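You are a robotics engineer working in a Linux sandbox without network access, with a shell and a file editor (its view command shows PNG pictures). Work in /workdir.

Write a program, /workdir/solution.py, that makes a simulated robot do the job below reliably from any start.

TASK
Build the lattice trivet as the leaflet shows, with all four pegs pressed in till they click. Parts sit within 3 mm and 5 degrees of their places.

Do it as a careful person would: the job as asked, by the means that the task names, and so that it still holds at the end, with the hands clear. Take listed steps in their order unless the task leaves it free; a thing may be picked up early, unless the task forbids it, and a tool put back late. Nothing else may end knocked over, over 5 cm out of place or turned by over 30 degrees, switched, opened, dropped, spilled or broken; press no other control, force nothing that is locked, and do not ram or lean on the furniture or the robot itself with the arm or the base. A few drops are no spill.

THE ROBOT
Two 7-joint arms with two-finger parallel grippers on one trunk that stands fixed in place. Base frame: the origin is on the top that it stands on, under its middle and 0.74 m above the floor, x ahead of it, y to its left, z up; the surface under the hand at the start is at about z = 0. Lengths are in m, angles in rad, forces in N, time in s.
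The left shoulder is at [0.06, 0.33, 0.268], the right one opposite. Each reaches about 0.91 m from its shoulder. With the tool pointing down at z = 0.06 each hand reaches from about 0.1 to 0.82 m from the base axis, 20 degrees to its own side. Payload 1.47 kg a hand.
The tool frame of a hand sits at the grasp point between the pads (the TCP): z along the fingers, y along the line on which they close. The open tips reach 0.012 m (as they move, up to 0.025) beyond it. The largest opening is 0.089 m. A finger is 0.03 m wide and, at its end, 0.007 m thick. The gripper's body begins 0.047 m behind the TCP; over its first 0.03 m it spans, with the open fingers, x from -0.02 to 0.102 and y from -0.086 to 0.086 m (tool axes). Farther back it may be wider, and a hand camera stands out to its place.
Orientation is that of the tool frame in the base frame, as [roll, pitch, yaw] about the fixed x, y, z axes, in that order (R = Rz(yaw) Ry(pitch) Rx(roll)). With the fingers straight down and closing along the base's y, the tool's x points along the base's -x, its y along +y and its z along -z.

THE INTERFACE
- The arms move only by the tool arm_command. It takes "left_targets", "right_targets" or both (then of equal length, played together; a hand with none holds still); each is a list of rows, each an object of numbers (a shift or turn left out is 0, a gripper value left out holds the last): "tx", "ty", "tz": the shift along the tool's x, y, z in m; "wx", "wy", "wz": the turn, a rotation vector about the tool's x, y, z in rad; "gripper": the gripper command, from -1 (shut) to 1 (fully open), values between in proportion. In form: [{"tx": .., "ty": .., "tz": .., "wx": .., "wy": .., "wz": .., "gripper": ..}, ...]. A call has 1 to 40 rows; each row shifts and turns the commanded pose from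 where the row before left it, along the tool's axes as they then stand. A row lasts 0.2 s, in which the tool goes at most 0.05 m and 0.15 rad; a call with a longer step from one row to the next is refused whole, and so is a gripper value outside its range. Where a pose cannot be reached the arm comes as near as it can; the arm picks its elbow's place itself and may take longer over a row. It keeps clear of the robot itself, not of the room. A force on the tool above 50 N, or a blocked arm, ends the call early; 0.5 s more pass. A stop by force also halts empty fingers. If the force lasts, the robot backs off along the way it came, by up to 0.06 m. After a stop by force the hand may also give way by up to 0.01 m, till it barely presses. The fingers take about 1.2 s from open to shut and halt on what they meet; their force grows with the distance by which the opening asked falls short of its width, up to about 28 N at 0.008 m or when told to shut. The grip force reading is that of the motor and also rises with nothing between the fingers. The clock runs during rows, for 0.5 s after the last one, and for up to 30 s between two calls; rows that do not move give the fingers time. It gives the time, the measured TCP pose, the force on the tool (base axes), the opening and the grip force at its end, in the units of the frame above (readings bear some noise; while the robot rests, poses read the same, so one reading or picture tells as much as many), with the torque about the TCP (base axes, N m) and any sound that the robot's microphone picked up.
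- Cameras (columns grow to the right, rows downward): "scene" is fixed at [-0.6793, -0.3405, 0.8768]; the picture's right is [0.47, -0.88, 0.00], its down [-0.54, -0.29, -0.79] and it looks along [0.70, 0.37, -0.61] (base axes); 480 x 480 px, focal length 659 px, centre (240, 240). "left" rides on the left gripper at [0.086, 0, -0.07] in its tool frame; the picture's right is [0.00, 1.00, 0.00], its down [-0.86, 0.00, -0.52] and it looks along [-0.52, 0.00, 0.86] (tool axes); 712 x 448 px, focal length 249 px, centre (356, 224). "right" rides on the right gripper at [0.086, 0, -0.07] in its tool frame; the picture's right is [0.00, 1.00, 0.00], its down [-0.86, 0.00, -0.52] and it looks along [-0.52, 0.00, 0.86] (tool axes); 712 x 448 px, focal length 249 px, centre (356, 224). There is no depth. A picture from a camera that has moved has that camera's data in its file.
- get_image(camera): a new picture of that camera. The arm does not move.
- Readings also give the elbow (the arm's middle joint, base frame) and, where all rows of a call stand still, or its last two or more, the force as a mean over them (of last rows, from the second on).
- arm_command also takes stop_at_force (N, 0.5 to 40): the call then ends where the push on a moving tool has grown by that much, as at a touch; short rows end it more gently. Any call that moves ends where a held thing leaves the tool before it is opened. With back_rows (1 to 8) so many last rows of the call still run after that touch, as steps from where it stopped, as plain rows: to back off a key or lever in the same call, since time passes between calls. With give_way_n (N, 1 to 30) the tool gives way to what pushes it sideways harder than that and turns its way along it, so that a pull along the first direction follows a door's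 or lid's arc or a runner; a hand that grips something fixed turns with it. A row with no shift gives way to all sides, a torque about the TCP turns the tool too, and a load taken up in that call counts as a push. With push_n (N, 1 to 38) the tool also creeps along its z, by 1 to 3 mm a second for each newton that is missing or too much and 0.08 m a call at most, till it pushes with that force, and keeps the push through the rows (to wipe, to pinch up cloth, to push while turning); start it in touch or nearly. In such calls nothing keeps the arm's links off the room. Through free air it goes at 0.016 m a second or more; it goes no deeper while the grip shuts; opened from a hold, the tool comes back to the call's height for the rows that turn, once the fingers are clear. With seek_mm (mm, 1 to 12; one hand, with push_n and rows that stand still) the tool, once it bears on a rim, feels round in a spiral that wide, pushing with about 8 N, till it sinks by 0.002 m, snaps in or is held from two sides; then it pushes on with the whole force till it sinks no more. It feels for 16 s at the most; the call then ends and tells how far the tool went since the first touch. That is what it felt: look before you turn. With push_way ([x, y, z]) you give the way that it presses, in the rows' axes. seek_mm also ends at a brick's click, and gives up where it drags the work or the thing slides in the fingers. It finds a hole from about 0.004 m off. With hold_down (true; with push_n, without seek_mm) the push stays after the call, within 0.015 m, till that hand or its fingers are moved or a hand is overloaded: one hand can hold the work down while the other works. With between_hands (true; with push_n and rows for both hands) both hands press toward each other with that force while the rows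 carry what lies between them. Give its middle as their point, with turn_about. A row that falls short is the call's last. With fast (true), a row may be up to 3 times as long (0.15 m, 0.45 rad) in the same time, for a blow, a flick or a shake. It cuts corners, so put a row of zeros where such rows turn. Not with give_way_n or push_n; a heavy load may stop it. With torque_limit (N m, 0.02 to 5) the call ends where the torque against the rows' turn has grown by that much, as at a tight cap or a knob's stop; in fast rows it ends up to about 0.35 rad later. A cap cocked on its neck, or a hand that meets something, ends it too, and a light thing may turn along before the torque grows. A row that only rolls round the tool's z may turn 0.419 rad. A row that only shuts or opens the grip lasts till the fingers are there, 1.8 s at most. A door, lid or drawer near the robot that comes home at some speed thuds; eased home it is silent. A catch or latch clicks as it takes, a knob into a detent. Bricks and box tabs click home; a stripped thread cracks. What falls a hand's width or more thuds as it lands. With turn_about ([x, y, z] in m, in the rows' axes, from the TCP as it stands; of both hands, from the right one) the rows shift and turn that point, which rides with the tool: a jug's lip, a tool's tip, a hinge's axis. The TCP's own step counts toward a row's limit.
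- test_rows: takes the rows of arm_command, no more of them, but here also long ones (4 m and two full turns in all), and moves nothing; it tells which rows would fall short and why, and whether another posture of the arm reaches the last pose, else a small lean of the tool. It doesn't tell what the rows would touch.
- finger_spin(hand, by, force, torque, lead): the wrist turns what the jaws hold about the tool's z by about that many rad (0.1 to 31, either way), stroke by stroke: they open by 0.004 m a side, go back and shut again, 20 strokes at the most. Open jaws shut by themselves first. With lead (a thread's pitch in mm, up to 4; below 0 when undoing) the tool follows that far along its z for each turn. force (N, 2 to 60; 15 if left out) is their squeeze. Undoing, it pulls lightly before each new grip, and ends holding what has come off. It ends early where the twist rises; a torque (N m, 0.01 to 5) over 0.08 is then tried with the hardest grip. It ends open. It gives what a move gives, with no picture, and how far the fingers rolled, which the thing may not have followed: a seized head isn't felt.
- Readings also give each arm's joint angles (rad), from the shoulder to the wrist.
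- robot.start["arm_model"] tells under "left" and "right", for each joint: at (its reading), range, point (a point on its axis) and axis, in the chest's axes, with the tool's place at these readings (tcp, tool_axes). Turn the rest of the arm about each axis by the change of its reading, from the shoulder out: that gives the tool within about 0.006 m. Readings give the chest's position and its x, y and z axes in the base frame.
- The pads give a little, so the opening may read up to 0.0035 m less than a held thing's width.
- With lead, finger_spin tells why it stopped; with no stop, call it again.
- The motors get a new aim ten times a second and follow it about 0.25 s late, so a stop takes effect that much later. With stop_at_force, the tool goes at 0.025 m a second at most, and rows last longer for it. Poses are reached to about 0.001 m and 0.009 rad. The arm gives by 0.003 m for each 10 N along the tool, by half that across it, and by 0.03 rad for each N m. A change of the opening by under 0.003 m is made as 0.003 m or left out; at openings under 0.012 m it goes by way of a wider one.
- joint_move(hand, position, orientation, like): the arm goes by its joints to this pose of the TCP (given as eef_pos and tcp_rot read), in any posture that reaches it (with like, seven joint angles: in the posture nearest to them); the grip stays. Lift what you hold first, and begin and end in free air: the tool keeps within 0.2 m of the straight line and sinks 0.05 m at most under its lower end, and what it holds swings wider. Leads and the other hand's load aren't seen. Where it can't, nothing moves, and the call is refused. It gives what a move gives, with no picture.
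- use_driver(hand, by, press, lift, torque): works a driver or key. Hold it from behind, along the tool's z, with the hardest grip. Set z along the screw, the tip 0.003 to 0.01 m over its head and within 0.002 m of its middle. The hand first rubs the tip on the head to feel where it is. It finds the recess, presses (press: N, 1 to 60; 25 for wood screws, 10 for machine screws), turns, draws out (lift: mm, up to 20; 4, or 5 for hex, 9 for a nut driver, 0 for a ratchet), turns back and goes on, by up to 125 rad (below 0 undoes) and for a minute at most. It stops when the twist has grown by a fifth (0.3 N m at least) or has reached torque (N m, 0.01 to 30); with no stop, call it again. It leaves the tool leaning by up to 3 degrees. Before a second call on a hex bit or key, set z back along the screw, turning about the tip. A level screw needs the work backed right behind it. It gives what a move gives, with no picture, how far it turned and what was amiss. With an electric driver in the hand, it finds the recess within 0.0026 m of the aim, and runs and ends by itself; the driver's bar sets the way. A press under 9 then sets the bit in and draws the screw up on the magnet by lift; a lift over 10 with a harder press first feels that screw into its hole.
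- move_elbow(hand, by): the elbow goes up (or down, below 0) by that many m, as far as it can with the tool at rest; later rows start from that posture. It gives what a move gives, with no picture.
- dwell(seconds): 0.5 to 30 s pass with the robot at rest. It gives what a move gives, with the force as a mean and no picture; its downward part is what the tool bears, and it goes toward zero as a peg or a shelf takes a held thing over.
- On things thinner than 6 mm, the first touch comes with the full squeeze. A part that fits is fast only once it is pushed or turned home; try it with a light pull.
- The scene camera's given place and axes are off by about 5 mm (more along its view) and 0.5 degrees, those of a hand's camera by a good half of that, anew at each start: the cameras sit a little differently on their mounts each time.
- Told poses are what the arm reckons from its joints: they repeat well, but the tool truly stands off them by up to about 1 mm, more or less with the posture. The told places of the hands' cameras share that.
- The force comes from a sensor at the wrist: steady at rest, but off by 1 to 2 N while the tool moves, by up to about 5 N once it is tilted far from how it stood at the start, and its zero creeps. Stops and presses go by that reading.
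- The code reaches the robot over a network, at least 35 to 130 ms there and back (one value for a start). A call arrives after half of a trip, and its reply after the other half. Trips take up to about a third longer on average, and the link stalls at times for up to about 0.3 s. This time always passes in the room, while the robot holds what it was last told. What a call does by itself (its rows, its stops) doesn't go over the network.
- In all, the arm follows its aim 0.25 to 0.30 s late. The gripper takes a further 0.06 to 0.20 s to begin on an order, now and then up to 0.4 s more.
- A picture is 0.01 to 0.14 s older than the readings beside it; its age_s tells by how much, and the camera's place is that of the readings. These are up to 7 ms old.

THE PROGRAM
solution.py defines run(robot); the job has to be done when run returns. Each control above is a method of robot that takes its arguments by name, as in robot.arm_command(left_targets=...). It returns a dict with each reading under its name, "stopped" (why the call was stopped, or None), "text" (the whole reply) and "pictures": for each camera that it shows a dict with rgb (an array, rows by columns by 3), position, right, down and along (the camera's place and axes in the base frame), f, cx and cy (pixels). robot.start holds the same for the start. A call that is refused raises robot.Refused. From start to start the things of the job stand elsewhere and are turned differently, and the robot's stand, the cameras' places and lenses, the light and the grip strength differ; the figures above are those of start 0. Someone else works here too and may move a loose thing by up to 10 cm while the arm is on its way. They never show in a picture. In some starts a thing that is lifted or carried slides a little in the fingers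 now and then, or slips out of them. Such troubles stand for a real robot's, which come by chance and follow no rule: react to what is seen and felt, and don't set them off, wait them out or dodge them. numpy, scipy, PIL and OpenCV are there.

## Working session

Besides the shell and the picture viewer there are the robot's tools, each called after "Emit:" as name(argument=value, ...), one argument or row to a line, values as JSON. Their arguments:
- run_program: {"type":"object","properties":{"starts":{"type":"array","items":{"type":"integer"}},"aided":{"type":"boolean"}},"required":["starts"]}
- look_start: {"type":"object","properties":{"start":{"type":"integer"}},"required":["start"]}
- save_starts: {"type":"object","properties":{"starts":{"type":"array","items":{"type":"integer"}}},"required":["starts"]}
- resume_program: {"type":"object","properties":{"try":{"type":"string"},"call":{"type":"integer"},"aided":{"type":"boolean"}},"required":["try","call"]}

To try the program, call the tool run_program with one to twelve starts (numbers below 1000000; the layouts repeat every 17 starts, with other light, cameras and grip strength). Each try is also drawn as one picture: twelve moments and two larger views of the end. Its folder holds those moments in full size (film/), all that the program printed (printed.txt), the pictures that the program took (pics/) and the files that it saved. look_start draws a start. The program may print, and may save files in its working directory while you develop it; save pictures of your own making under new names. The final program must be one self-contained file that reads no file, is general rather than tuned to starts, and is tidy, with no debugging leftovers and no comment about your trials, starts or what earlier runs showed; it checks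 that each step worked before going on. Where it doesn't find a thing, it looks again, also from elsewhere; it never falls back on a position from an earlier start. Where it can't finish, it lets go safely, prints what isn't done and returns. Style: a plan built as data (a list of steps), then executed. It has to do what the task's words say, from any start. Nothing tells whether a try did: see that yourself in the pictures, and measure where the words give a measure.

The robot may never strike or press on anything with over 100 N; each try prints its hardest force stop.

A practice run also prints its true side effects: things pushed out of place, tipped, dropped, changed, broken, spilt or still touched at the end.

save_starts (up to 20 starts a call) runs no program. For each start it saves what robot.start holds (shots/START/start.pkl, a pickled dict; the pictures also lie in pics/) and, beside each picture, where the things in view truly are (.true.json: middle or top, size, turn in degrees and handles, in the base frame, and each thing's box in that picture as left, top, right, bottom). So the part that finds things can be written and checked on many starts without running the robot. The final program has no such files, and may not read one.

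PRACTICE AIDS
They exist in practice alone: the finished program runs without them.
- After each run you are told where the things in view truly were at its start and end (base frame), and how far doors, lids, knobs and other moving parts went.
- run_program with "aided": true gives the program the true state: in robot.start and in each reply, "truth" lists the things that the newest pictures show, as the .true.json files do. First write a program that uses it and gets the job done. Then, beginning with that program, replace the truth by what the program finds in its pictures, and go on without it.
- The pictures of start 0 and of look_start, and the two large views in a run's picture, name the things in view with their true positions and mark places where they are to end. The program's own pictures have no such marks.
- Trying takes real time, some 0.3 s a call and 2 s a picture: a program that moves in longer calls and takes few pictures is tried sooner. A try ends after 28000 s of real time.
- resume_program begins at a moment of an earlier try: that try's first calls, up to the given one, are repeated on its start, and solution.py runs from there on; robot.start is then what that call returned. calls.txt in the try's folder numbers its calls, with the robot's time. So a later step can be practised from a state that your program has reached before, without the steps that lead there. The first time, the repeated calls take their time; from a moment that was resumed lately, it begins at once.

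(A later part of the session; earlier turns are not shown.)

```bash
cd /workdir && cat src/c_finding.py src/c_strays.py
```

```text
# ---------------------------------------------------------------- finding things

CELL = 3 * MM
TABLE_AREA = np.array([[-0.2, -0.5], [0.8, 0.8]])


def table_map(views, area, z, layer):
    """What most views agree on at height z over the area, for a layer of the pictures (0 to 1)."""
    x, y = np.meshgrid(*(np.arange(a, b, CELL) for a, b in area.T))
    points = np.column_stack([x.ravel(), y.ravel(), np.full(x.size, z)])
    votes = np.full((len(views), len(points)), 2, np.float32)
    for vote, view in zip(votes, views):
        pixels = view.project(points)
        ray = points - view.camera[:3, 3]
        seen = view.in_sight(pixels) & (np.hypot(ray[:, 0], ray[:, 1]) < -1.8 * ray[:, 2])
        vote[:] = sample(layer(view), pixels.reshape(*x.shape, 2)).ravel()
        seen[seen & (vote < 0.5)] &= ~view.hidden(points[seen & (vote < 0.5)], ())
        vote[~seen] = 2
    votes.sort(axis=0)
    count = (votes < 2).sum(0)
    return np.where(count > 0, votes[count // 4, np.arange(len(points))], 0.2).astype(np.float32).reshape(x.shape)


def footprint_peaks(evidence, area, footprint, least):
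    """The places and turns at which a footprint (boxes) stands out in a table map, best first."""
    reach = int(np.linalg.norm(np.abs(footprint).max((0, 1))[:2]) / CELL) + 6
    x, y = np.meshgrid(*[np.arange(-reach, reach + 1) * CELL] * 2)
    distance = box_distance(footprint + [[0, 0, -1], [0, 0, 1]], np.c_[x.ravel(), y.ravel(), 0 * x.ravel()])
    inner, outer = distance < 0, (distance > 4 * MM) & (distance < 12 * MM)
    kernel = (inner / inner.sum() - outer / outer.sum()).reshape(x.shape).astype(np.float32)
    yaws = np.arange(0, 180, 3)
    scores = np.array([cv2.filter2D(evidence, -1, cv2.warpAffine(
        kernel, cv2.getRotationMatrix2D((reach, reach), -float(yaw), 1), x.shape), borderType=cv2.BORDER_CONSTANT)
        for yaw in yaws])
    best = scores.max(0)
    rows, columns = np.nonzero((best >= cv2.dilate(best, np.ones((11, 11)))) & (best > least))
    return [(best[r, c], flat(*(area[0] + np.array([c, r]) * CELL), 0, yaws[scores[:, r, c].argmax()] * DEG))
            for r, c in sorted(zip(rows, columns), key=lambda at: -best[at])]


def is_dark_wood(thing, view):
    """The dark wood is redder than the rest of the kit, in any light."""
    pixels = view.project(grid_in(thing.shape.bounds * (0.8, 0, 0) + (0, 0, 9 * MM), 3 * MM), thing.pose)
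    pixels = pixels[view.in_sight(pixels) & (sample(view.wood, pixels) > 0.9)]
    if len(pixels) < 5:
        return None
    plain = view.log[view.clear & (view.wood == 0)][::20]
    red, green, blue = (sample(view.log, pixels) - np.median(plain - plain[:, 1:2], axis=0)).T
    return np.median(red - green) > 0.46 * np.median(red - blue)


def best_views(thing, views):
    """The views that show most of the thing, from near and from above."""
    def worth(view):
        ray = apply(inv(thing.pose), view.camera[:3, 3])
        points = thing.shape.points[::7]
        seen = view.in_sight(view.project(points, thing.pose)) & ~view.hidden(apply(thing.pose, points), ())
        return seen.mean() ** 4 * abs(view.camera[2, 3]) / np.linalg.norm(ray) ** 2
    return sorted(views, key=worth, reverse=True)


def locate(guess, view, others=()):
    """Fits a roughly known wooden thing in a view; gives the fit's support and the thing."""
    best = (0.0, guess)
    slides = (0,) if guess.kind == "frame" else (0, -16 * MM, 16 * MM)
    for slide, radii in [(0, FINE)] + [(slide, COARSE[1:] + FINE) for slide in slides]:
        thing = fit(guess.at(guess.pose @ shift(slide)), [view], radii, ON_TABLE, others)
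        share, count = support(thing, view, others)
        best = max(best, (share * (count > 60), thing), key=lambda found: found[0])
    return best


def locate_black(guess, view, reach, others):
    thing = fit(scan(guess, view, nearby(guess.pose, reach), others), [view], FINE, UPRIGHT, others)
    share, count = support(thing, view, others)
    return share * (count > 20), thing


def locate_peg(pose, view, reach):
    """Fits a peg that stands in the block."""
    return locate_black(Thing("peg", pose), view, reach, [Thing("block", at_height(pose, 0))])


def locate_hole(pose, view, others):
    return locate_black(Thing("hole", pose), view, 9 * MM, others)


def overlaps(one, other):
    """Whether two things would share a good part of their room."""
    points = apply(inv(other.pose) @ one.pose, grid_in(one.shape.bounds, 10 * MM))
    return (box_distance(other.shape.bounds[None], points) < 3 * MM).mean() > 0.12


def find_wood(views, wanted, known=(), area=TABLE_AREA):
    """Finds wooden things on the table, up to the wanted number of each kind, beside the known ones."""
    evidence = table_map(views, area, 9 * MM, lambda view: view.wood)
    guesses = []
    for kind in wanted:
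        for score, pose in footprint_peaks(evidence, area, SHAPES[kind].boxes, 0.4)[:24]:
            for yaw in (0, np.pi / 2) if kind == "frame" else (0,):
                guess = Thing(kind, pose @ spin(2, yaw))
                if any(overlaps(guess, thing) for thing in known):
                    continue
                checks = [locate(guess, view, known) for view in best_views(guess, views)[:4]
                          if kind == "frame" or is_dark_wood(guess, view) == (kind == "dark")]
                if checks:
                    share, thing = max(checks, key=lambda check: check[0])
                    guesses.append((share + 0.4 * score, thing))
    found = []
    for merit, thing in sorted(guesses, key=lambda guess: -guess[0]):
        if merit > 0.97 and sum(other.kind == thing.kind for other in found) < wanted[thing.kind] \
                and not any(overlaps(thing, other) for other in [*known, *found]):
            found.append(thing)
    return found


def true_mount(mount, frame, views):
    """A hand camera's pose in the tool's frame, refined from the frame as it is seen from several sides."""
    seen = [inv(view.camera) @ fit(frame, [view], COARSE + FINE, AFLOAT * (1, 1, 2, 1, 1, 1)).pose for view in views]

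    def misses(x):
        place = frame.pose @ flat(*x[6:])
        each = [step_of(inv(place) @ view.tool @ mount @ twist(x[:6]) @ pose) / np.repeat([0.7 * MM, 0.15 * DEG], 3)
                for view, pose in zip(views, seen)]
        return np.concatenate(each + [x[:6] / np.repeat([4 * MM, 0.5 * DEG], 3), [place[2, 3] / MM]])

    return mount @ twist(least_squares(misses, np.zeros(10), x_scale=MM, loss="soft_l1", f_scale=2).x[:6])


def raised_points(views):
    """Points that stand clear above the table, from features that two views share."""
    sift, matcher = cv2.SIFT_create(contrastThreshold=0.02), cv2.BFMatcher()
    features = []
    for view in views:
        keys, marks = sift.detectAndCompute(cv2.cvtColor(view.rgb, cv2.COLOR_RGB2GRAY), view.clear.astype(np.uint8))
        if len(keys) > 10:
            lens = np.array([[view.f, 0, view.centre[0]], [0, view.f, view.centre[1]], [0, 0, 1]])
            features.append((view, lens @ inv(view.camera)[:3], np.array([key.pt for key in keys]), marks))
    found = [np.zeros((0, 3))]
    for (one, lens1, at1, marks1), (two, lens2, at2, marks2) in itertools.combinations(features, 2):
        pairs = np.array([(a.queryIdx, a.trainIdx) for a, b in matcher.knnMatch(marks1, marks2, 2)
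                          if a.distance < 0.8 * b.distance])
        if len(pairs) and np.linalg.norm((one.camera - two.camera)[:3, 3]) > 0.07:
            at1, at2 = at1[pairs[:, 0]], at2[pairs[:, 1]]
            points = cv2.triangulatePoints(lens1, lens2, at1.T, at2.T)
            points = (points[:3] / points[3]).T
            miss = np.abs(one.project(points) - at1).max(1) + np.abs(two.project(points) - at2).max(1)
            inside = ((points[:, :2] > TABLE_AREA[0]) & (points[:, :2] < TABLE_AREA[1])).all(1)
            found.append(points[(miss < 3) & inside & (points[:, 2] > 0.04) & (points[:, 2] < 0.3)])
    return np.vstack(found)


def find_leaflet(views):
    """The leaning board that carries the leaflet, or None."""
    points = raised_points(views)
    best = (14, None, None)
    for yaw in np.arange(0, 360, 2) * DEG:
        axes = turn(2, yaw) @ turn(0, LEAN)
        depth = points @ axes[:, 2]
        near = np.abs(depth[:, None] - depth) < 6 * MM
        if len(points) and near.sum(1).max() > best[0]:
            best = (near.sum(1).max(), axes, points[near[near.sum(1).argmax()]])
    _, axes, points = best
    if axes is None:
        return None
    along, _, out = (points @ axes).T
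    middle = axes[:, 0] * np.percentile(along, (2, 98)).mean() + axes[:, 2] * np.median(out)
    return Thing("leaflet", pose_of(middle - axes[:, 1] * middle[2] / axes[2, 1], axes))


# ---------------------------------------------------------------- finding a part that has fallen

SECTORS = 12
TUMBLED = np.array([3 * MM, 3 * MM, 3 * MM, 6 * DEG, 6 * DEG, 6 * DEG])


def sector(x, y):
    return np.rint(np.arctan2(y, x) * SECTORS / np.pi).astype(int) % SECTORS


def fresh_edges(view, known):
    """For each direction of an edge's normal: how near each pixel lies to an edge that no known thing explains."""
    smooth = cv2.GaussianBlur(view.image, (0, 0), 0.8)
    dx, dy = (cv2.Sobel(smooth, cv2.CV_32F, *order) for order in ((1, 0), (0, 1)))
    channel = (dx ** 2 + dy ** 2).argmax(2)[..., None]
    dx, dy = (np.take_along_axis(slope, channel, 2)[..., 0] for slope in (dx, dy))
    edges, facing = cv2.Canny(dx.astype(np.int16), dy.astype(np.int16), 12, 24, L2gradient=True) > 0, sector(dx, dy)
    explained = np.zeros((SECTORS, *edges.shape), np.uint8)
    for thing in known:
        _, pixels, normals = view.edges(thing, [other for other in known if other is not thing])
        for along, k in itertools.product((-2, 0, 2), (-1, 0, 1)):
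            u, v = np.rint(pixels + along * normals[:, ::-1] * (-1, 1)).astype(int).T
            explained[(sector(*normals.T) + k) % SECTORS, v, u] = 1
    for k in range(SECTORS):
        edges &= (facing != k) | (cv2.dilate(explained[k], np.ones((3, 3))) == 0)
    distances = [cv2.distanceTransform((~edges | ((facing - k + 1) % SECTORS > 2)).astype(np.uint8), cv2.DIST_L2, 3)
                 for k in range(SECTORS)]
    return view.clear / (1 + (np.array(distances) / 2) ** 2)


def pixels_at(view, poses, points):
    """Where some points of a thing appear for each of many poses."""
    placed = points @ poses[:, :3, :3].transpose(0, 2, 1) + poses[:, None, :3, 3]
    return view.project(placed.reshape(-1, 3)).reshape(len(poses), -1, 2)


def scatter(shape, spot, reach, count, rng):
    """Random poses in which a part may have come to rest round a spot, flat on the table or on other things."""
    propped = rng.random(count) < 0.85
    if shape.black:
        axes = turn(1, (77 + propped * rng.uniform(-77, 50, count)) * DEG)
    else:
        axes = turn(1, propped * rng.uniform(-13, 13, count) * DEG * rng.integers(2, size=count))
        axes = axes @ turn(0, rng.integers(4, size=count) * np.pi / 2)
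    poses = np.tile(np.eye(4), (count, 1, 1))
    poses[:, :3, :3] = turn(2, rng.uniform(0, 2 * np.pi, count)) @ axes
    poses[:, :2, 3] = spot + rng.uniform(-reach, reach, (count, 2))
    lowest = (axes[:, 2] @ np.vstack(shape.hulls())[::3].T).min(1)
    poses[:, 2, 3] = propped * rng.uniform(-8 * MM, 28 * MM, count).clip(min=0) - lowest
    return poses


def jostle(shape, poses, size, rng):
    """The poses with random small changes; for a bar, now and then shifted by a notch or turned over."""
    count, middle = len(poses), shift(z=shape.size[2] * (0.8 if shape.black else 0.5))
    spread = (1, 1, 1, 150, 150, 0) if shape.black else (3, 1, 1, 80, 12, 12)
    steps = rng.normal(size=(count, 6)) * (rng.random((count, 6)) < 0.5) * size * spread
    if not shape.black:
        steps[:, 0] += rng.choice((-32 * MM, 0, 32 * MM), count, p=(0.05, 0.9, 0.05))
    moves = np.tile(np.eye(4), (count, 1, 1))
    moves[:, :3, 3], moves[:, :3, :3] = steps[:, :3], Rotation.from_rotvec(steps[:, 3:]).as_matrix()
    if not shape.black:
        moves[:, :3, :3] @= turn(0, np.pi * (rng.random(count) < 0.1))
    return poses @ middle @ moves @ inv(middle)


def find_stray(kind, views, known, spot, reach=0.17):
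    """Searches pictures from several sides for a part in any pose round a spot; gives it, or None."""
    shape, rng = SHAPES[kind], np.random.default_rng(0)
    core = np.linspace(*((0, 0, 22), (0, 0, 28)) if shape.black else ((-80, 0, 0), (80, 0, 0)), 6) * MM
    core[:, 2] += 0 if shape.black else {"dark": 7, "pale": 13, "keeper": 5}[kind] * MM
    chosen = np.linspace(0, len(shape.points) - 1, 70).astype(int)
    points, tangents = shape.points[chosen], shape.tangents[chosen]
    layers = []
    for view in views:
        seen = [fit(thing, [view], FINE, AFLOAT / 5, [other for other in known if other is not thing]) for thing in known]
        dark = np.clip(2.5 - 3 * view.shade / np.median(view.shade[view.clear]), 0, 1)
        colour = dark * (1 - view.wood) if shape.black else view.wood
        layers.append((view, seen, np.where(view.clear, colour, 0.6).astype(np.float32), fresh_edges(view, seen)))

    def lookup(view, poses, spots):
        pixels = pixels_at(view, poses, spots)
        return pixels, np.rint(pixels).clip(0, view.size - 1).astype(int).transpose(2, 0, 1)

    def colour_match(poses):
        return np.mean([colour[tuple(lookup(view, poses, core)[1][::-1])].mean(1) for view, _, colour, _ in layers], axis=0)

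    def match(poses):
        total = colour_match(poses) * len(views) / 3
        for view, _, _, edges in layers:
            pixels, (u, v) = lookup(view, poses, points)
            along = pixels_at(view, poses, points + tangents * MM) - pixels
            total += edges[sector(-along[..., 1], along[..., 0]), v, u].mean(1)
        return total

    poses, scores = np.zeros((0, 4, 4)), np.zeros(0)
    for _ in range(40):
        batch = scatter(shape, spot, reach, 50000, rng)
        batch = batch[np.argsort(-colour_match(batch))[:2000]]
        poses, scores = np.concatenate([poses, batch]), np.r_[scores, match(batch)]
    best = np.argsort(-scores)[:400]
    poses, scores = poses[best], scores[best]
    for size in np.geomspace(2.5 * MM, 0.4 * MM, 120):
        trials = jostle(shape, poses, size, rng)
        gains = match(trials) - scores
        poses[gains > 0], scores = trials[gains > 0], scores + gains.clip(min=0)

    checks, tested = [], []
    for score, pose in sorted(zip(scores, poses), key=lambda pair: -pair[0]):
        outline = apply(pose, core[[0, -1]])
        if len(tested) < 12 and all(min(np.abs(outline - one).max(), np.abs(outline[::-1] - one).max()) > 3 * MM for one in tested):
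            tested.append(outline)
            part = fit(Thing(kind, pose).righted(), views, FINE, TUMBLED, known).righted()
            shares = sorted(presence(fit(part, [view], FINE[1:], TUMBLED / 5, seen), view, seen) for view, seen, _, _ in layers)
            inside = apply(part.pose, part.shape.points)
            sunk = -min([inside[:, 2].min()] + [box_distance(thing.shape.boxes, apply(inv(thing.pose), inside)).min() for thing in known])
            checks.append((np.mean(shares[-2:]) - 60 * max(0, sunk - 1.5 * MM), part))
            note("   stray", score, shares, sunk * 1e3, part.shape.roll, step_of(part.pose) * (1e3, 1e3, 1e3, 57, 57, 57))
    merit, part = max(checks, key=lambda check: check[0])
    return part if merit > 0.5 else None
```

```bash
cd /workdir && cat src/d_kinematics.py src/e_arm.py src/z_dev.py
```

```text
# ---------------------------------------------------------------- the arms' reach and room

SHOULDER_Z = 0.268
UPPER_ARM, FOREARM, WRIST = np.array([[0.0525, 0, 0.293], [-0.0776, 0, 0.3426], [-0.076, 0, 0.2468]])
LOWEST = np.array([-3.054, -2.024, -3.054, -0.052, -3.054, -1.658, -3.054])
HIGHEST = np.array([3.054, 2.059, 3.054, 3.159, 3.054, 3.106, 3.054])
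MIRROR = {"left": np.array([-1, 1, -1, 1, -1, 1, -1]), "right": np.ones(7)}
FIXED = np.vstack([STAND, COLUMNS, [box(5, 115, y - 55, y + 55, 0, 15) for y in (-330, 330)]])
# Balls (x, y, z, radius) that fill the gripper, in the tool's frame.
GRIPPER = np.array([(0, 0, 3, 22), (55, 0, -82, 22), (84, 0, -82, 22), (-30, 0, -97, 20),
                    *[(0, y, z, 29) for y in (-28, 28) for z in (-50, -80, -110)],
                    *[(0, 0, z, 40) for z in (-150, -195, -240)]]) * MM
LIMB_RADIUS = 0.047
COMPASS = turn(2, np.arange(24) * np.pi / 12)[:, :2, 0]
UNSAFE = 6.0
# How far the tool may sink under the lower end of a long move by the joints.
SAG = 0.05


def chain(hand, joints):
    """For a batch of postures: the tool's poses, and points on the arm's middle line from the elbow on."""
    a = (joints * MIRROR[hand]).T
    axes = turn(2, a[0]) @ turn(1, a[1]) @ turn(2, a[2])
    elbow = np.r_[BASES[hand], SHOULDER_Z] + axes @ UPPER_ARM
    axes = axes @ turn(1, a[3])
    bend, wrist = elbow + axes[:, :, 0] * FOREARM[0], elbow + axes @ FOREARM
    axes = axes @ turn(2, a[4]) @ turn(1, a[5])
    tools = np.tile(np.eye(4), (len(joints), 1, 1))
    tools[:, :3, :3], tools[:, :3, 3] = axes @ turn(2, a[6] - np.pi), wrist + axes @ WRIST
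    return tools, np.stack([elbow, *np.linspace(bend, wrist, 6)], axis=1)


def postures(hand, tool):
    """Joint angles that put the tool at a pose, sampled along the arm's self-motion."""
    a7 = np.linspace(-3.05, 3.05, 163)
    wrist_axes = tool[:3, :3] @ turn(2, np.pi - a7)
    back = np.einsum("nji,nj->ni", wrist_axes, np.r_[BASES[hand], SHOULDER_Z] - tool[:3, 3] + wrist_axes @ WRIST)
    upper, fore = np.linalg.norm(UPPER_ARM), np.linalg.norm(FOREARM)
    found = []
    with np.errstate(invalid="ignore"):
        a4 = np.arccos(((back ** 2).sum(1) - upper ** 2 - fore ** 2) / (2 * upper * fore))
        a4 += np.arcsin(UPPER_ARM[0] / upper) - np.arcsin(FOREARM[0] / fore)
        back4 = -(turn(1, -a4) @ UPPER_ARM + FOREARM)
        for side in (1, -1):
            a6 = side * np.arccos(back4[:, 2] / np.hypot(back[:, 0], back[:, 2])) - np.arctan2(back[:, 0], back[:, 2])
            back5 = np.einsum("nij,nj->ni", turn(1, a6), back)
            a5 = np.arctan2(back4[:, 1], back4[:, 0]) - np.arctan2(back5[:, 1], back5[:, 0])
            axes = wrist_axes @ turn(1, -a6) @ turn(2, -a5) @ turn(1, -a4)
            for s in (1, -1):
                found.append(np.c_[np.arctan2(s * axes[:, 1, 2], s * axes[:, 0, 2]), s * np.arccos(axes[:, 2, 2]),
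                                   np.arctan2(s * axes[:, 2, 1], -s * axes[:, 2, 0]), a4, wrap(a5), wrap(a6), a7])
    joints = np.vstack(found) * MIRROR[hand]
    return joints[((joints > LOWEST) & (joints < HIGHEST)).all(1)]


def nearest_posture(hand, tool, like):
    joints = postures(hand, tool)
    change = ((joints - like) ** 2).sum(1)
    return joints[change.argmin()] if len(joints) and change.min() < 4 else None


def strain(joints):
    """How far postures are from the plain one, with the elbow up and no joint near its end."""
    margin = np.minimum(joints - LOWEST, HIGHEST - joints)
    cocked, folded = np.maximum(0, np.abs(joints[..., 5] - 1.1) - 0.9), np.maximum(0, joints[..., 3] - 2.87)
    return (joints[..., 2] ** 2 + joints[..., 4] ** 2 + 10 * cocked ** 2 + 40 * folded ** 2
            + 80 * (np.maximum(0, 0.2 - margin) ** 2).sum(-1))


def crowding(room):
    return 40 * np.maximum(0, 0.04 - room) + 300 * np.maximum(0, 0.012 - room)


def balls(hand, joints, riding):
    """The centres and radii of balls that fill the arm and what rides on its tool, for a batch of postures."""
    tools, limb = chain(hand, joints)
    carried = riding[:, :3] @ tools[:, :3, :3].transpose(0, 2, 1) + tools[:, None, :3, 3]
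    return np.concatenate([limb, carried], axis=1), np.r_[[LIMB_RADIUS] * limb.shape[1], riding[:, 3]]


class Room:
    """What an arm has to keep clear of. Walls may stand anywhere outside the spots known to be free."""

    def __init__(self):
        self.leaflet = None
        self.bounds = np.max([COMPASS @ base + 0.22 for base in BASES.values()], axis=0)

    def open_up(self, pose, radius=0.15):
        self.bounds = np.maximum(self.bounds, COMPASS @ pose[:2, 3] + radius)

    def from_leaflet(self, points):
        if self.leaflet is None:
            return np.ones(len(points))
        return box_distance(self.leaflet.shape.boxes, apply(inv(self.leaflet.pose), points))

    def on_table(self, points):
        """Whether the points lie well inside the known table, clear of the robot and the leaflet."""
        inside = (self.bounds - points[:, :2] @ COMPASS.T).min() - 0.06
        return min(inside, self.from_leaflet(points).min(), box_distance(FIXED, points).min()) > 0.04

    def clearance(self, hand, joints, riding=GRIPPER, other=None, floor=-1.0):
        """The least room round the arm in each posture; the other arm is given by its balls."""
        centres, radii = balls(hand, joints, riding)
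        points = centres.reshape(-1, 3)
        room = [box_distance(FIXED, points), (self.bounds - points[:, :2] @ COMPASS.T).min(1) + 0.04]
        room += [np.linalg.norm(points - np.r_[BASES[side], SHOULDER_Z], axis=1) - (0.06 if side == hand else 0.09)
                 for side in HANDS]
        room.append(self.from_leaflet(points) - 5 * MM)
        if other:
            room.append((np.linalg.norm(points[:, None] - other[0], axis=2) - other[1]).min(1) - 0.02)
        room = np.min(room, axis=0).reshape(centres.shape[:2]) - radii
        return np.minimum(room, 4 * (centres[..., 2] - radii - floor)).min(1)

    def stance(self, hand, tool, hover=0.0, other=None):
        """The cost of working at a pose, and the best posture that far above it."""
        joints = postures(hand, tool)
        joints = joints[strain(joints).argsort()[:90]]
        if len(joints) == 0:
            return np.inf, None
        costs = 0.5 * strain(joints) + crowding(self.clearance(hand, joints, other=other))
        above = nearest_posture(hand, shift(z=hover) @ tool, joints[costs.argmin()])
        if above is None:
            return np.inf, None
        return max(costs.min(), crowding(self.clearance(hand, above[None], other=other))[0]), above

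    def route(self, hand, start, goal, riding, other, floor):
        """Postures that lead from one posture to another clear of everything, or None."""
        least = min(0.0, self.clearance(hand, np.array([start, goal]), riding, other, floor).min() - 4 * MM)

        def headroom(joints):
            centres, radii = balls(hand, joints[None], riding)
            return (centres[0, :, 2] - radii).min() - floor

        def leg(one, two):
            length = np.abs(two - one).max()
            room = self.clearance(hand, np.linspace(one, two, 3 + int(length / 0.05)), riding, other, floor)
            may_sink = np.abs(two - one)[:6].max() > 0.5 and min(headroom(one), headroom(two)) < SAG
            return 0.3 + length * (0.3 + crowding(room).mean()) + crowding(room).max() + 10 * may_sink + 100 * (room.min() < least)

        def exits(end):
            tool = chain(hand, end[None])[0][0]
            steps = [(0, 0, z) for z in (0.05, 0.12, 0.25)]
            steps += [(*(far * way), z) for way in COMPASS[::3] for far, z in ((0.06, 0.01), (0.1, 0.06), (0.1, 0.2))]
            vias = [nearest_posture(hand, shift(*step) @ tool, end) for step in steps]
            return [(0.0, end)] + [(leg(end, via), via) for via in vias if via is not None]

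        best = (100, None)
        for (out, one), (back, two) in sorted(itertools.product(exits(start), exits(goal)), key=lambda p: p[0][0] + p[1][0]):
            if out + back + 0.3 + 0.3 * np.abs(two - one).max() < best[0]:
                best = min(best, (out + back + leg(one, two), [start, one, two, goal]), key=lambda way: way[0])
        if best[1] is None:
            return None
        return [joints for one, two in zip(best[1], best[1][1:]) if one is not two
                for joints in np.linspace(one, two, 2 + int(np.abs(two - one)[:6].max() / 1.2))[1:]]


# ---------------------------------------------------------------- driving an arm

HIGH = 0.36
PLAY = np.repeat([0.9 * MM, 0.4 * DEG], 3)


class Trouble(Exception):
    """A step did not go as planned."""


def between(poses, step, swing):
    """Poses along the straight legs from each pose to the next, without the first."""
    out = []
    for one, two in zip(poses, poses[1:]):
        leg = step_of(inv(one) @ two)
        count = max(1, int(np.ceil(max(np.linalg.norm(leg[:3]) / step, np.linalg.norm(leg[3:]) / swing) - 1e-3)))
        out += [one @ twist(leg * (i + 1) / count) for i in range(count)]
    return out


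class Arm:
    """One arm. Rows are steps from the commanded pose, so that pose (the aim) is kept track of."""

    def __init__(self, robot, hand):
        self.robot, self.hand = robot, hand
        self.read(robot.start)
        self.aim, self.held, self.still = self.pose, None, True
        picture = (robot.start.get("pictures") or {}).get(hand) or robot.get_image(camera=hand)["pictures"][hand]
        axes = Rotation.from_matrix(np.column_stack([picture[axis] for axis in ("right", "down", "along")]))
        self.mount = inv(self.pose) @ pose_of(picture["position"], axes.as_matrix())

    def read(self, reply):
        turned = Rotation.from_euler("xyz", reply[self.hand + "_tcp_rot"]).as_matrix()
        self.pose = pose_of(reply[self.hand + "_eef_pos"], turned)
        self.joints = np.array(reply[self.hand + "_joint angles"])
        self.gap = reply[self.hand + "_finger_gap"]
        self.force = np.array(reply[self.hand + "_wrist_force"])
        self.stopped, self.text, self.still = reply.get("stopped"), reply.get("text", ""), False

    @property
    def tips(self):
        """The height of the fingertips."""
        return apply(self.pose, np.array([0, 0, tip_reach(self.gap)]))[2]

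    @property
    def holding(self):
        return bool(self.held) and self.gap > self.held.shape.size[1] - 4 * MM

    @property
    def riding(self):
        return np.vstack([GRIPPER, self.held.shape.balls(self.held.pose)]) if self.held else GRIPPER

    def load(self):
        """The held part in the base frame."""
        return Thing(self.held.kind, self.pose @ self.held.pose)

    def rows(self, path):
        steps = [step_of(inv(one) @ two) for one, two in zip([self.aim] + path, path)]
        return [dict(zip(("tx", "ty", "tz", "wx", "wy", "wz"), map(float, step))) for step in steps]

    def send(self, rows, **options):
        try:
            self.read(self.robot.arm_command(**{self.hand + "_targets": rows}, **options))
        except self.robot.Refused as refusal:
            raise Trouble(f"the {self.hand} arm refused: {refusal}")

    def settle(self):
        if not self.still:
            self.read(self.robot.dwell(seconds=0.5))
            self.still = True

    def legs(self, poses):
        """The aim and the poses, without repeats."""
        poses = [self.aim, *poses]
        return poses[:1] + [two for one, two in zip(poses, poses[1:]) if not np.allclose(one, two, atol=2e-5)]

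    def can(self, *poses):
        """Whether the arm can follow these poses by rows from its present posture."""
        rows = self.rows(between(self.legs(poses), 0.02, 0.14))
        return not rows or "every row is in reach" in self.test(rows)

    def reaches(self, pose):
        """Whether the arm can get to a pose in any posture."""
        answer = self.test(self.rows([pose]))
        return "every row is in reach" in answer or "another posture of the arm reaches" in answer

    def test(self, rows):
        return self.robot.test_rows(**{self.hand + "_targets": rows})["text"]

    def play(self, poses, step, swing, **options):
        """Runs through the poses; False where it stopped at a touch that was asked for."""
        path = between(self.legs(poses), step, swing)
        for first in range(0, len(path), 40):
            part = path[first:first + 40]
            self.send(self.rows(part), **options)
            if self.stopped and "row's line" not in self.stopped:
                self.aim = self.pose
                raise Trouble(f"the {self.hand} arm {self.stopped}")
            if self.stopped:
                fine = between([self.aim] + part, 0.2 * MM if step < 0.01 else 2 * MM, 0.002)
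                self.aim = min(fine, key=lambda pose: np.linalg.norm(step_of(inv(pose) @ self.pose) / PLAY))
                return False
            self.aim = part[-1]
        return True

    def move(self, *poses, step=0.04):
        """Goes through the poses in free air and ends on the last one."""
        for _ in range(3):
            self.play(poses, step, 0.14)
            if (np.abs(step_of(inv(self.aim) @ self.pose)) > PLAY).any():
                self.settle()
            off = step_of(inv(self.aim) @ self.pose)
            excess = off - off.clip(-PLAY, PLAY)
            if not excess.any():
                return
            self.aim = self.aim @ twist(off if (np.abs(off) > 3 * PLAY).any() else excess)
            poses = poses[-1:]
        if (np.abs(off) > 3 * PLAY).any():
            raise Trouble(f"the {self.hand} arm fell short")

    def feel(self, *poses, force=3.0, step=2 * MM, swing=0.4 * DEG):
        """Goes slowly through the poses; True where it touched something on the way."""
        return not self.play(poses, step, swing, stop_at_force=force)

    def push(self, force, seek=False):
        """Presses straight down for a second, giving way to the sides or feeling round for a hole."""
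        manner = {"seek_mm": 4} if seek else {"give_way_n": 1}
        self.send([{"tz": 0.0}] * 5, push_n=force, push_way=(-self.pose[2, :3]).tolist(), **manner)
        self.aim = self.pose

    def rise(self, height):
        self.move(shift(z=height) @ self.aim)

    def grip(self, gap):
        self.send([{"gripper": float(np.clip(gap / 0.0444 - 1, -1, 1))}])

    def jump(self, pose, like):
        """Goes by the joints to a pose in free air; False where the robot refuses."""
        turned = Rotation.from_matrix(pose[:3, :3]).as_euler("xyz")
        try:
            self.read(self.robot.joint_move(hand=self.hand, position=pose[:3, 3].tolist(),
                                            orientation=turned.tolist(), like=like.tolist()))
        except self.robot.Refused as refusal:
            note("refused", str(refusal)[:200])
            return False
        self.aim = self.pose if self.stopped else pose
        note("jump", self.hand, pose[:3, 3], like, np.abs(self.joints - like).max())
        if self.stopped:
            raise Trouble(f"the {self.hand} arm {self.stopped}")
        return True

    def balls(self):
        centres, radii = balls(self.hand, self.joints[None], self.riding)
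        return centres[0], radii

    def look(self):
        self.settle()
        picture = self.robot.get_image(camera=self.hand)["pictures"][self.hand]
        return View(picture, self.hand, self.pose, self.gap, self.mount)


# ---- development only
import pickle, time, traceback
np.set_printoptions(precision=2, suppress=True, linewidth=200, legacy='1.25')
_LOG, _VIEWS, _FITS = [], [], {}
def note(*a):
    _LOG.append(f"[{len(_VIEWS)}|{_CALLS[0]}] " + " ".join(f"{x:.4g}" if isinstance(x, float) else str(tuple(round(v, 2) for v in x)) if isinstance(x, tuple) else str(x) for x in a))
_CALLS = [0]
class _Spy:
    def __init__(s, r): s._r = r; s.truth = None
    def __getattr__(s, k):
        f = getattr(s._r, k)
        if k in ('start', 'Refused'): return f
        def g(**kw):
            _CALLS[0] += 1
            r = f(**kw)
            if k == 'get_image': s.pic = r['pictures'][kw['camera']]; s.truth = r.get('truth')
            elif k != 'test_rows':
                x = {a: b for a, b in r.items() if not a.startswith(('left', 'right', 'chest', 'stop')) and a not in ('time', 'stopped', 'text', 'pictures', 'truth')}
                if x or (r.get('stopped') and 'stop_at_force' not in kw): note('   !', k, (r.get('stopped') or '')[:110], x or '')
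            elif 'every row is in reach' not in r['text'] and 'another posture' not in r['text']: note('   test', r['text'][-170:])
            return r
        return g
_NAMES = dict(dark='dark slat', pale='pale slat', keeper='keeper bar', peg='black peg', frame='trivet frame')
def spy(part, view):
    truth = _VIEWS[view.n]['truth']
    if not truth: return ''
    c = apply(part.pose, part.shape.bounds.mean(0))
    ts = [t for t in truth if t.get('name') == _NAMES[part.kind]]
    if not ts: return 'T?'
    t = min(ts, key=lambda t: np.linalg.norm(np.array(t['centre']) - c))
    return f"T{np.round(part.pose[:3, :3].T @ (np.array(t['centre']) - c) * 1e3, 0)} tilt {t.get('tilt')}"
_look, _fit, _run = Arm.look, fit, run
def _l(s):
    v = _look(s); v.n = len(_VIEWS)
    _VIEWS.append(dict(pic=s.robot.pic, truth=s.robot.truth, tool=s.pose, gap=s.gap, hand=s.hand, mount=s.mount)); return v
Arm.look = _l
def fit(thing, views, *a, **k):
    t = _fit(thing, views, *a, **k)
    for v in views: _FITS.setdefault(v.n, {})[t.kind] = (thing.pose, t.pose)
    return t
RESUME = None
_STATES = {}
def _dump(job):
    T = lambda t: t and (t.kind, t.pose)
    return dict(arms={h: (a.aim, a.mount, T(a.held)) for h, a in job.arms.items()}, bounds=job.room.bounds, leaflet=T(job.room.leaflet), frame=T(job.frame),
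                working=job.working and job.working.hand, loose=[T(t) for t in job.loose], filled={p.name: q for p, q in job.filled.items()}, done=set(job.done), clicked={p.name for p in job.clicked}, call=_CALLS[0])
def dev_start(job):
    if RESUME:
        d = pickle.load(open(RESUME[0], 'rb'))[RESUME[1]]; T = lambda t: t and Thing(*t); _CALLS[0] = d['call']
        for h, a in job.arms.items(): a.aim, a.mount, a.held = d['arms'][h][0], d['arms'][h][1], T(d['arms'][h][2])
        job.room.bounds, job.room.leaflet, job.frame, job.working = d['bounds'], T(d['leaflet']), T(d['frame']), job.arms[d['working']]
        job.loose, job.filled, job.done = [T(t) for t in d['loose']], {p: d['filled'][p.name] for p in PLACES if p.name in d['filled']}, d['done']
        job.clicked = {p for p in PLACES if p.name in d.get('clicked', ())}
        if RESUME[1].startswith('recover'): job.recover()
def dev_step(job, name):
    note("STEP", name); _STATES.setdefault(name, _dump(job))
_recover = Job.recover
def _rec(job):
    name = f"recover{sum(k.startswith('recover') for k in _STATES)}"; note("STEP", name); _STATES[name] = _dump(job); _recover(job)
Job.recover = _rec
def run(robot):
    t0 = time.time()
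    try: _run(_Spy(robot))
    except Exception: note(traceback.format_exc()); print(traceback.format_exc()[-300:])
    open('log.txt', 'w').write("\n".join(_LOG) + "\n"); pickle.dump((_VIEWS, _FITS), open('views.pkl', 'wb'))
    pickle.dump(_STATES, open('states.pkl', 'wb'))
    print('real', round(time.time() - t0), 'views', len(_VIEWS))
```

```bash
cd /workdir && sed -n 1,400p src/f_job.py
```

```text
# ---------------------------------------------------------------- the job

VIEWPOINTS = {"left": [(0.40, 0.42, 180, 18), (0.40, 0.31, 180, 18), (0.32, 0.12, 150, 18)],
              "right": [(0.33, -0.13, 180, 15), (0.33, -0.02, 180, 15), (0.21, -0.04, 240, 0)]}
KIT = {"dark": 4, "pale": 4, "keeper": 2, "block": 1, "peg": 4}
# How far the fingertips reach down a part's sides. They must stay above the lattice, whose cells are too small.
GRIP_DEPTH = {"dark": 13 * MM, "pale": 6 * MM, "keeper": 5.5 * MM, "peg": 9 * MM}
# Grips as (mm along the part, degrees of lean, how much worse than the best).
BAR_GRIPS = [(0, 0, 0.0), (-32, 0, 1.0), (32, 0, 1.5), (-62, 0, 1.2), (62, 0, 1.6)]
PEG_GRIPS = [(0, 0, 0.0), (0, 20, 1.5), (0, -20, 1.5)]
JAW_ROOM = 8 * MM
RELAY = 2.0
ROOMY = 0.225
IN_HAND = np.array([1 * MM, 2 * MM, 0.5 * MM, 0.3 * DEG, 0.4 * DEG, 1.5 * DEG])
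LEVEL = np.array([3 * MM, 3 * MM, 0.5 * MM, 0.2 * DEG, 0.2 * DEG, 3 * DEG])


def grips(kind):
    """The tool's poses in a part's frame at which it can be held, each with its drawback."""
    size = SHAPES[kind].size
    return [(shift(along * MM, 0, size[2] - GRIP_DEPTH[kind]) @ spin(1, lean * DEG) @ shift(z=tip_reach(size[1])) @ DOWN,
             drawback) for along, lean, drawback in (PEG_GRIPS if kind == "peg" else BAR_GRIPS)]


def is_true_grip(grip):
    """Whether a part is held near its middle and level, so that it can be measured well enough to be put in."""
    return abs(grip[0, 3]) < 40 * MM and abs(grip[0, 2]) < 2.5 * DEG


def same_poses(kind, pose):
    """The poses that a part's symmetry makes alike."""
    return [pose @ spin(2, angle * DEG) for angle in range(0, 360, 45 if kind == "peg" else 180)]


def first(option):
    return option[0]


@dataclass(eq=False)
class Place:
    """Where a part belongs, in the frame's axes."""
    name: str
    kind: str
    pose: np.ndarray


@functools.cache
def lattice(slats):
    """The frame and the slats at these places as one shape."""
    boxes = [np.sort(apply(place.pose, bounds), axis=0) for place in slats for bounds in SHAPES[place.kind].boxes]
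    return Shape([*SHAPES["frame"].boxes, *boxes], FRAME_HOLES, 3 * MM)


@dataclass
class Carry:
    """A way to move a loose part: by which arm and grip, from which of its poses, to which goals (none: a free spot)."""
    effort: float
    arm: Arm
    grip: np.ndarray
    source: Thing
    start: np.ndarray
    goals: list


class Job:
    def __init__(self, robot):
        self.arms = {hand: Arm(robot, hand) for hand in HANDS}
        self.room = Room()
        self.frame, self.working = None, self.arms["right"]
        self.views, self.loose, self.tried, self.filled, self.clicked, self.done = [], [], [], {}, set(), set()
        for arm in self.arms.values():
            self.room.open_up(arm.pose)

    # ------------------------------------------------------------ getting about

    def other(self, arm):
        return self.arms[HANDS[arm.hand == "left"]]

    @property
    def headway(self):
        """The height at which a part is carried clear of everything on the table."""
        return max([34 * MM] + [pose[2, 3] + SHAPES[place.kind].size[2] for place, pose in self.filled.items()]) + 11 * MM

    def travel(self, arm, pose, hover=0.0):
        """Takes the hand to that height above a pose, in a posture fit to work there; False where there is no way."""
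        other = self.other(arm).balls()
        cost, posture = self.room.stance(arm.hand, pose, hover, other)
        track = None if cost > UNSAFE else self.room.route(
            arm.hand, arm.joints, posture, arm.riding, other, self.headway - 11 * MM)
        if track is None:
            note("no way", arm.hand, cost, pose[:3, 3])
            return False
        stops = [*chain(arm.hand, np.array(track))[0][:-1], shift(z=hover) @ pose]
        return all(arm.jump(stop, joints) for stop, joints in zip(stops, track))

    def park(self, arm):
        """Takes the hand up and as far to its own side as the room is known to allow."""
        side, spots = np.sign(BASES[arm.hand][1]), []
        for bearing, yaw in itertools.product(np.arange(-15, 91, 15) * DEG * side, (110 * DEG, -110 * DEG)):
            spot = tool_pose(*BASES[arm.hand] + 0.27 * turn(2, bearing)[:2, 0], HIGH, bearing + yaw)
            spots.append((self.room.stance(arm.hand, spot)[0] - bearing * side, spot))
        if not any(self.travel(arm, spot) for _, spot in sorted(spots, key=first)[:4]):
            raise Trouble(f"the {arm.hand} arm cannot make room")

    def take_turn(self, arm):
        if arm is not self.working:
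            self.park(self.other(arm))
            self.working = arm

    def ways_round(self, arm, kind, pose, grip):
        """The alike poses at which the arm can hold a part by this grip, each with its cost; the easiest first."""
        options = []
        for alike in same_poses(kind, pose):
            cost, posture = self.room.stance(arm.hand, alike @ grip, self.headway)
            if cost < UNSAFE:
                options.append((cost + 0.05 * abs(posture[6]), alike))
        return sorted(options, key=first)[:3]

    def approach(self, arm, tool, hover):
        return arm.reaches(tool) and self.travel(arm, tool, hover) and arm.can(tool)

    def visit(self, arm, kind, pose, grip, extra=0.0):
        """Takes the hand over a part's pose; gives the alike pose that it came to, or None."""
        self.take_turn(arm)
        for _, alike in self.ways_round(arm, kind, pose, grip):
            if self.approach(arm, alike @ grip, self.headway + extra - pose[2, 3]):
                return alike
        return None

    # ------------------------------------------------------------ looking

    def built(self, pose=None, but=None):
        """The frame with its slats, then each of the other parts that sit in it, in the base frame."""
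        pose = self.frame.pose if pose is None else pose
        slats = tuple(place for place in SLATS if place in self.filled and place is not but)
        return [Thing("frame", pose, lattice(slats))] + [
            Thing(place.kind, pose @ own) for place, own in self.filled.items() if place not in SLATS and place is not but]

    def overview(self, arm, swing=0.0):
        self.take_turn(arm)
        return [arm.look() for x, y, yaw, tilt in VIEWPOINTS[arm.hand]
                if self.travel(arm, tool_pose(x, y, HIGH, yaw * DEG + swing, tilt * DEG))]

    def close_looks(self, arm, height):
        """Pictures of the frame from three sides."""
        self.take_turn(arm)
        spot = self.frame.pose[:2, 3]
        for base in BASES.values():
            spot = base + (spot - base) * max(1, 0.26 / np.linalg.norm(spot - base))
        home = np.arctan2(*(BASES[arm.hand] - spot)[::-1])
        return [arm.look() for swing in (-80, 0, 80) if self.travel(arm, tool_pose(*spot, height, home + swing * DEG))]

    def see_frame(self, view, in_hand=()):
        before, *others = [*self.built(), *in_hand]
        share, frame = locate(before, view, others)
        if share < 0.57:
            raise Trouble("the frame is not where it was")
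        self.frame = self.frame.at(fit(frame, [view], FINE[1:], AFLOAT * (1, 1, 1, 0.3, 0.3, 1), others).pose)
        note("frame", share, step_of(inv(before.pose) @ self.frame.pose) * 1e3)

    def refind_frame(self, views, in_hand=()):
        """Searches the pictures for the frame and what sits in it; False where they do not show it."""
        evidence = table_map(views, TABLE_AREA, 9 * MM, lambda view: view.wood)
        peaks = footprint_peaks(evidence, TABLE_AREA, SHAPES["frame"].boxes, 0.3)[:3]
        checks = []
        for pose in [self.frame.pose] + [pose @ spin(2, k * np.pi / 2) for _, pose in peaks for k in range(4)]:
            guess, *others = [*self.built(pose), *in_hand]
            turned = abs(yaw_of(inv(self.frame.pose) @ pose))
            for view in best_views(guess, views)[:2] if turned <= np.pi / 2 else ():
                share, frame = locate(guess, view, others)
                checks.append((share - 0.15 * (turned > np.pi / 4), frame))
        share, frame = max(checks, key=first, default=(0, None))
        note("refind", share, step_of(inv(self.frame.pose) @ frame.pose) * 1e3)
        if share > 0.55:
            self.frame = self.frame.at(frame.pose)
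            self.room.open_up(frame.pose, 0.2)
        return share > 0.55

    def ready_hands(self):
        for arm in self.arms.values():
            arm.grip(22 * MM)

    def find_frame(self):
        for swing, arm in itertools.product((0, 0.7, -0.7), self.arms.values()):
            self.views += self.overview(arm, swing)
            self.room.leaflet = self.room.leaflet or find_leaflet(self.views)
            for self.frame in find_wood(self.views, {"frame": 1}):
                return self.room.open_up(self.frame.pose, 0.2)
        raise Trouble("the frame is not to be seen")

    def calibrate(self, hand):
        """Measures the camera's mounting on the frame, and its height by touching one of the frame's walls."""
        arm = self.arms[hand]
        views = self.close_looks(arm, 0.14)
        if len(views) < 2:
            raise Trouble(f"the {hand} hand cannot look at the frame")
        for view in views:
            self.see_frame(view)
        arm.mount = true_mount(arm.mount, self.frame, views)
        views[-1].remount(arm.mount)
        seen = self.frame = fit(self.frame, views[-1:], COARSE[2:] + FINE, AFLOAT)
        walls = [spin(2, angle * DEG) @ shift(0, HOLE * MM, (LOW_WALL, TOP)[angle % 180 > 0]) for angle in (0, 90, 180, 270)]
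        grip = self.reach_wall([(arm, wall @ shift(z=tip_reach(0))) for wall in walls])[1]
        self.see_frame(arm.look())
        arm.grip(0)
        wall = upright(seen.pose @ grip)
        arm.move(shift(z=10 * MM) @ wall)
        for _ in range(3):
            arm.settle()
            arm.feel(shift(z=-8 * MM) @ wall)
            arm.settle()
            error = arm.pose[2, 3] - wall[2, 3]
            note("touch", hand, error, arm.force, step_of(arm.mount) * 1e3)
            if abs(error) < 4 * MM:
                break
        arm.move(at_height(arm.aim, 0.12))
        arm.grip(22 * MM)
        if abs(error) > 4 * MM:
            raise Trouble("the frame is not felt where it is seen")
        arm.mount = inv(views[-1].tool) @ shift(z=error) @ views[-1].camera
        self.views += views
        for view in self.views:
            view.remount(self.arms[view.hand].mount)

    def missing(self):
        counts = {kind: count - sum(part.kind == kind for part in [*self.loose, *self.filled]) for kind, count in KIT.items()}
        return {kind: count for kind, count in counts.items() if count > 0}

    def block_holes(self):
        """The poses of pegs that stand in their block."""
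        return [block.pose @ shift(x * MM, 0, 4 * MM)
                for block in self.loose if block.kind == "block" for x in (-75, -25, 25, 75)]

    def take_stock(self):
        """Lists the loose parts that the pictures show."""
        self.loose = []
        wanted = {kind: count for kind, count in self.missing().items() if kind != "peg"}
        self.loose = find_wood(self.views, wanted, self.built())
        for pose in self.block_holes():
            share, peg = locate_peg(pose, best_views(Thing("peg", pose), self.views)[0], 8 * MM)
            self.loose += [peg] * int(share > 0.6)
        for thing in self.loose:
            self.room.open_up(thing.pose)
        note("found", self.room.leaflet is not None, self.missing())

    def find_parts(self):
        self.views += self.overview(self.arms["right"])
        self.room.leaflet = find_leaflet(self.views) or self.room.leaflet
        self.take_stock()
        self.look_further()

    def look_further(self):
        """Looks from other sides for as long as parts are missing."""
        for swing, arm in itertools.product((-0.8, 0.8), (self.working, self.other(self.working))):
            if self.missing():
                self.views += self.overview(arm, swing)
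                self.take_stock()

    def see_in_place(self, place, views):
        """The pose (frame's axes) at which the pictures show a part in or close to its place, or None."""
        if place.kind == "peg":
            starts = [pose @ shift(z=z * MM) for z in np.arange(0, 18, 0.5) for pose in nearby(place.pose, 2 * MM)]
        elif place.kind == "keeper":
            starts = [pose @ spin(2, yaw * DEG) for yaw in np.arange(-5, 5.1, 0.5) for pose in nearby(place.pose, 9 * MM)]
        else:
            starts = [place.pose]
        checks = []
        for view in best_views(Thing(place.kind, self.frame.pose @ place.pose), views)[:2]:
            frame, *others = self.built(but=place)
            frame = fit(frame, [view], FINE, AFLOAT, [*others, Thing(place.kind, frame.pose @ place.pose)])
            others = self.built(frame.pose, but=place)
            part = scan(Thing(place.kind, frame.pose @ place.pose), view, frame.pose @ np.array(starts), others)
            part = fit(part, [view], FINE, LEVEL / 3, others)
            checks.append((presence(part, view, others), inv(frame.pose) @ part.pose))
        share, pose = max(checks, key=first)
        note("in place", place.name, share, step_of(inv(place.pose) @ pose) * 1e3)
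        return pose if share > {"keeper": 0.5, "peg": 0.38}.get(place.kind, 0.3) else None

    def check_places(self):
        """Looks closely at every place. One that does not look as it should is to be gone over again."""
        views = self.close_looks(self.working, 0.18)
        self.views += views
        self.refind_frame(views)
        for place in PLACES:
            pose = self.see_in_place(place, views or self.views)
            if pose is None:
                self.done.discard(place.name)
            else:
                self.filled[place] = pose

    def survey(self):
        """Takes in the whole table anew."""
        arm = self.working
        self.views = self.overview(arm) + self.overview(self.other(arm))
        if not self.refind_frame(self.views):
            raise Trouble("the frame is not to be seen")
        self.check_places()
        self.take_stock()
        self.look_further()

    # ------------------------------------------------------------ shifting the frame

    def reach_wall(self, spots):
        """Brings a hand over the easiest of some spots (arm, pose in the frame's axes); gives the arm and its grip."""
        options = []
        for (arm, spot), angle in itertools.product(spots, (0, np.pi)):
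            grip = spot @ spin(2, angle) @ DOWN
            cost = self.room.stance(arm.hand, upright(self.frame.pose @ grip), self.headway)[0]
            options += [(cost + 0.3 * (arm is not self.working), arm, grip)] * int(cost < UNSAFE)
        for _, arm, grip in sorted(options, key=first)[:8]:
            self.take_turn(arm)
            if self.approach(arm, upright(self.frame.pose @ grip), self.headway):
                return arm, grip
        raise Trouble("no hand can reach the frame")

    def cramp(self, poses):
        """For poses of the frame: by how much its open places lie too near the robot or the leaflet for a hand."""
        spots = np.array([place.pose[:, 3] for place in PLACES if place.kind == "peg" or place not in self.filled])
        points = (spots @ poses.transpose(0, 2, 1))[..., :3].reshape(-1, 3)
        short = [ROOMY - np.linalg.norm(points[:, :2] - base, axis=1) for base in BASES.values()]
        short += [0.16 - np.linalg.norm(points[:, :2], axis=1), 0.08 - self.room.from_leaflet(points + (0, 0, 0.08))]
        return np.linalg.norm(np.max(short, axis=0).clip(min=0).reshape(len(poses), -1), axis=1)

    def roomy_way(self):
        """The poses along which the frame can slide to where the hands have more room; none where it has enough."""
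        ticks = np.arange(-14, 15) * 0.01
        moves = np.array(list(itertools.product(ticks, ticks, np.arange(-3, 4) * 8 * DEG)))
        ways = np.tile(self.frame.pose, (len(moves), 9, 1, 1))
        ways[..., :2, 3] += moves[:, None, :2] * np.linspace(0, 1, 9)[:, None]
        ways[..., :3, :3] = turn(2, moves[:, 2:] * np.linspace(0, 1, 9)) @ self.frame.pose[:3, :3]
        costs = self.cramp(ways[:, -1]) + 0.2 * np.linalg.norm(moves * (1, 1, 0.1), axis=1)
        outlines = [apply(thing.pose, grid_in(thing.shape.bounds * (1, 1, 0), 10 * MM)) for thing in self.loose]
        for index in costs.argsort():
            if costs[index] > self.cramp(self.frame.pose[None])[0] - 20 * MM:
                return []
            gaps = [[np.abs(apply(inv(pose), points)[:, :2]).max(1).min() - 95 * MM for pose in ways[index]] for points in outlines]
            if all(min(gap) > min(24 * MM, gap[0] - MM) for gap in gaps):
                return list(ways[index])

    def make_room(self):
        """Takes the frame by a wall and slides it to where the hands can work on all of it."""
        way = self.roomy_way()
        note("room", self.cramp(self.frame.pose[None]), way and step_of(inv(way[0]) @ way[-1]) * 1e3)
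        if not way:
            return
        wall, spots = 18 * MM, []
        for angle, along in itertools.product((0, 90, 180, 270), range(-48, 49, 16)):
            spot = spin(2, angle * DEG) @ shift(along * MM, HOLE * MM, 7 * MM + tip_reach(wall))
            if self.finger_room(self.frame, way[0] @ spot @ DOWN, wall) > MM and (angle % 180 == 0 or not self.filled):
                spots += [(arm, spot) for arm in self.arms.values()
                          if all(self.room.stance(arm.hand, way[-1] @ spot @ spin(2, a) @ DOWN)[0] < UNSAFE for a in (0, np.pi))]
        arm, grip = self.reach_wall(spots)
        arm.grip(wall + JAW_ROOM)
        self.see_frame(arm.look())
        path = [upright(pose @ inv(way[0]) @ self.frame.pose @ grip) for pose in way]
        self.close_on(arm, path[0], TOP - 7 * MM, wall)
        blocked = not arm.can(*path) or arm.feel(*path, force=10, step=5 * MM, swing=DEG)
        self.frame = Thing("frame", arm.pose @ inv(path[0]) @ self.frame.pose)
        self.room.open_up(self.frame.pose, 0.2)
        self.let_go(arm)
        arm.move(at_height(arm.aim, 0.12))
        self.see_frame(arm.look())
        if blocked:
            raise Trouble("the frame does not slide")

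    # ------------------------------------------------------------ fetching

    def finger_room(self, part, tool, width):
        """The least room between the fingertips, opened for a part of that width, and the things round it."""
        tips = finger_boxes(width + JAW_ROOM)[[0, 3]]
        points = apply(tool, np.vstack([grid_in(tip.clip((-1, -1, 0), 1), 5 * MM) for tip in tips]))
        return min([box_distance(thing.shape.boxes, apply(inv(thing.pose), points)).min()
                    for thing in self.built() + self.loose if thing is not part], default=1)

    def carries(self, kind, seat):
        """Ways to bring a loose part of this kind to its seat, or to where it can be taken better; the easiest first."""
        ways = [(arm, grip, drawback, self.ways_round(arm, kind, seat, grip) if kind == "peg" or is_true_grip(grip) else [])
                for arm in self.arms.values() for grip, drawback in grips(kind)]
        relays = [RELAY + drawback + puts[0][0] for _, _, drawback, puts in ways if puts and kind != "peg"]
        found = []
        for source, (arm, grip, drawback, puts) in itertools.product([t for t in self.loose if t.kind == kind], ways):
            for take, start in self.ways_round(arm, kind, source.pose, grip):
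                room = self.finger_room(source, start @ grip, source.shape.size[1])
                if room < -2 * MM:
                    continue
                effort = take + drawback + 0.5 * (arm is not self.working) + 200 * max(0, 3 * MM - room)
                effort += 15 * apart(start, self.frame.pose) * (kind != "peg")
                effort += sum(1.5 for hand, tool in self.tried if hand == arm.hand and apart(tool, start @ grip) < 10 * MM)
                if puts:
                    found.append(Carry(effort + puts[0][0], arm, grip, source, start, [goal for _, goal in puts]))
                if relays:
                    found.append(Carry(effort + min(relays), arm, grip, source, start, []))
        found.sort(key=lambda carry: carry.effort)
        note("plan", kind, [(round(c.effort, 1), c.arm.hand[0], round(c.grip[0, 3] * 1e3), not c.goals) for c in found[:4]])
        return found[:24]

    def reach_part(self, kind, seat):
        """Brings a hand over a part that it can carry."""
```

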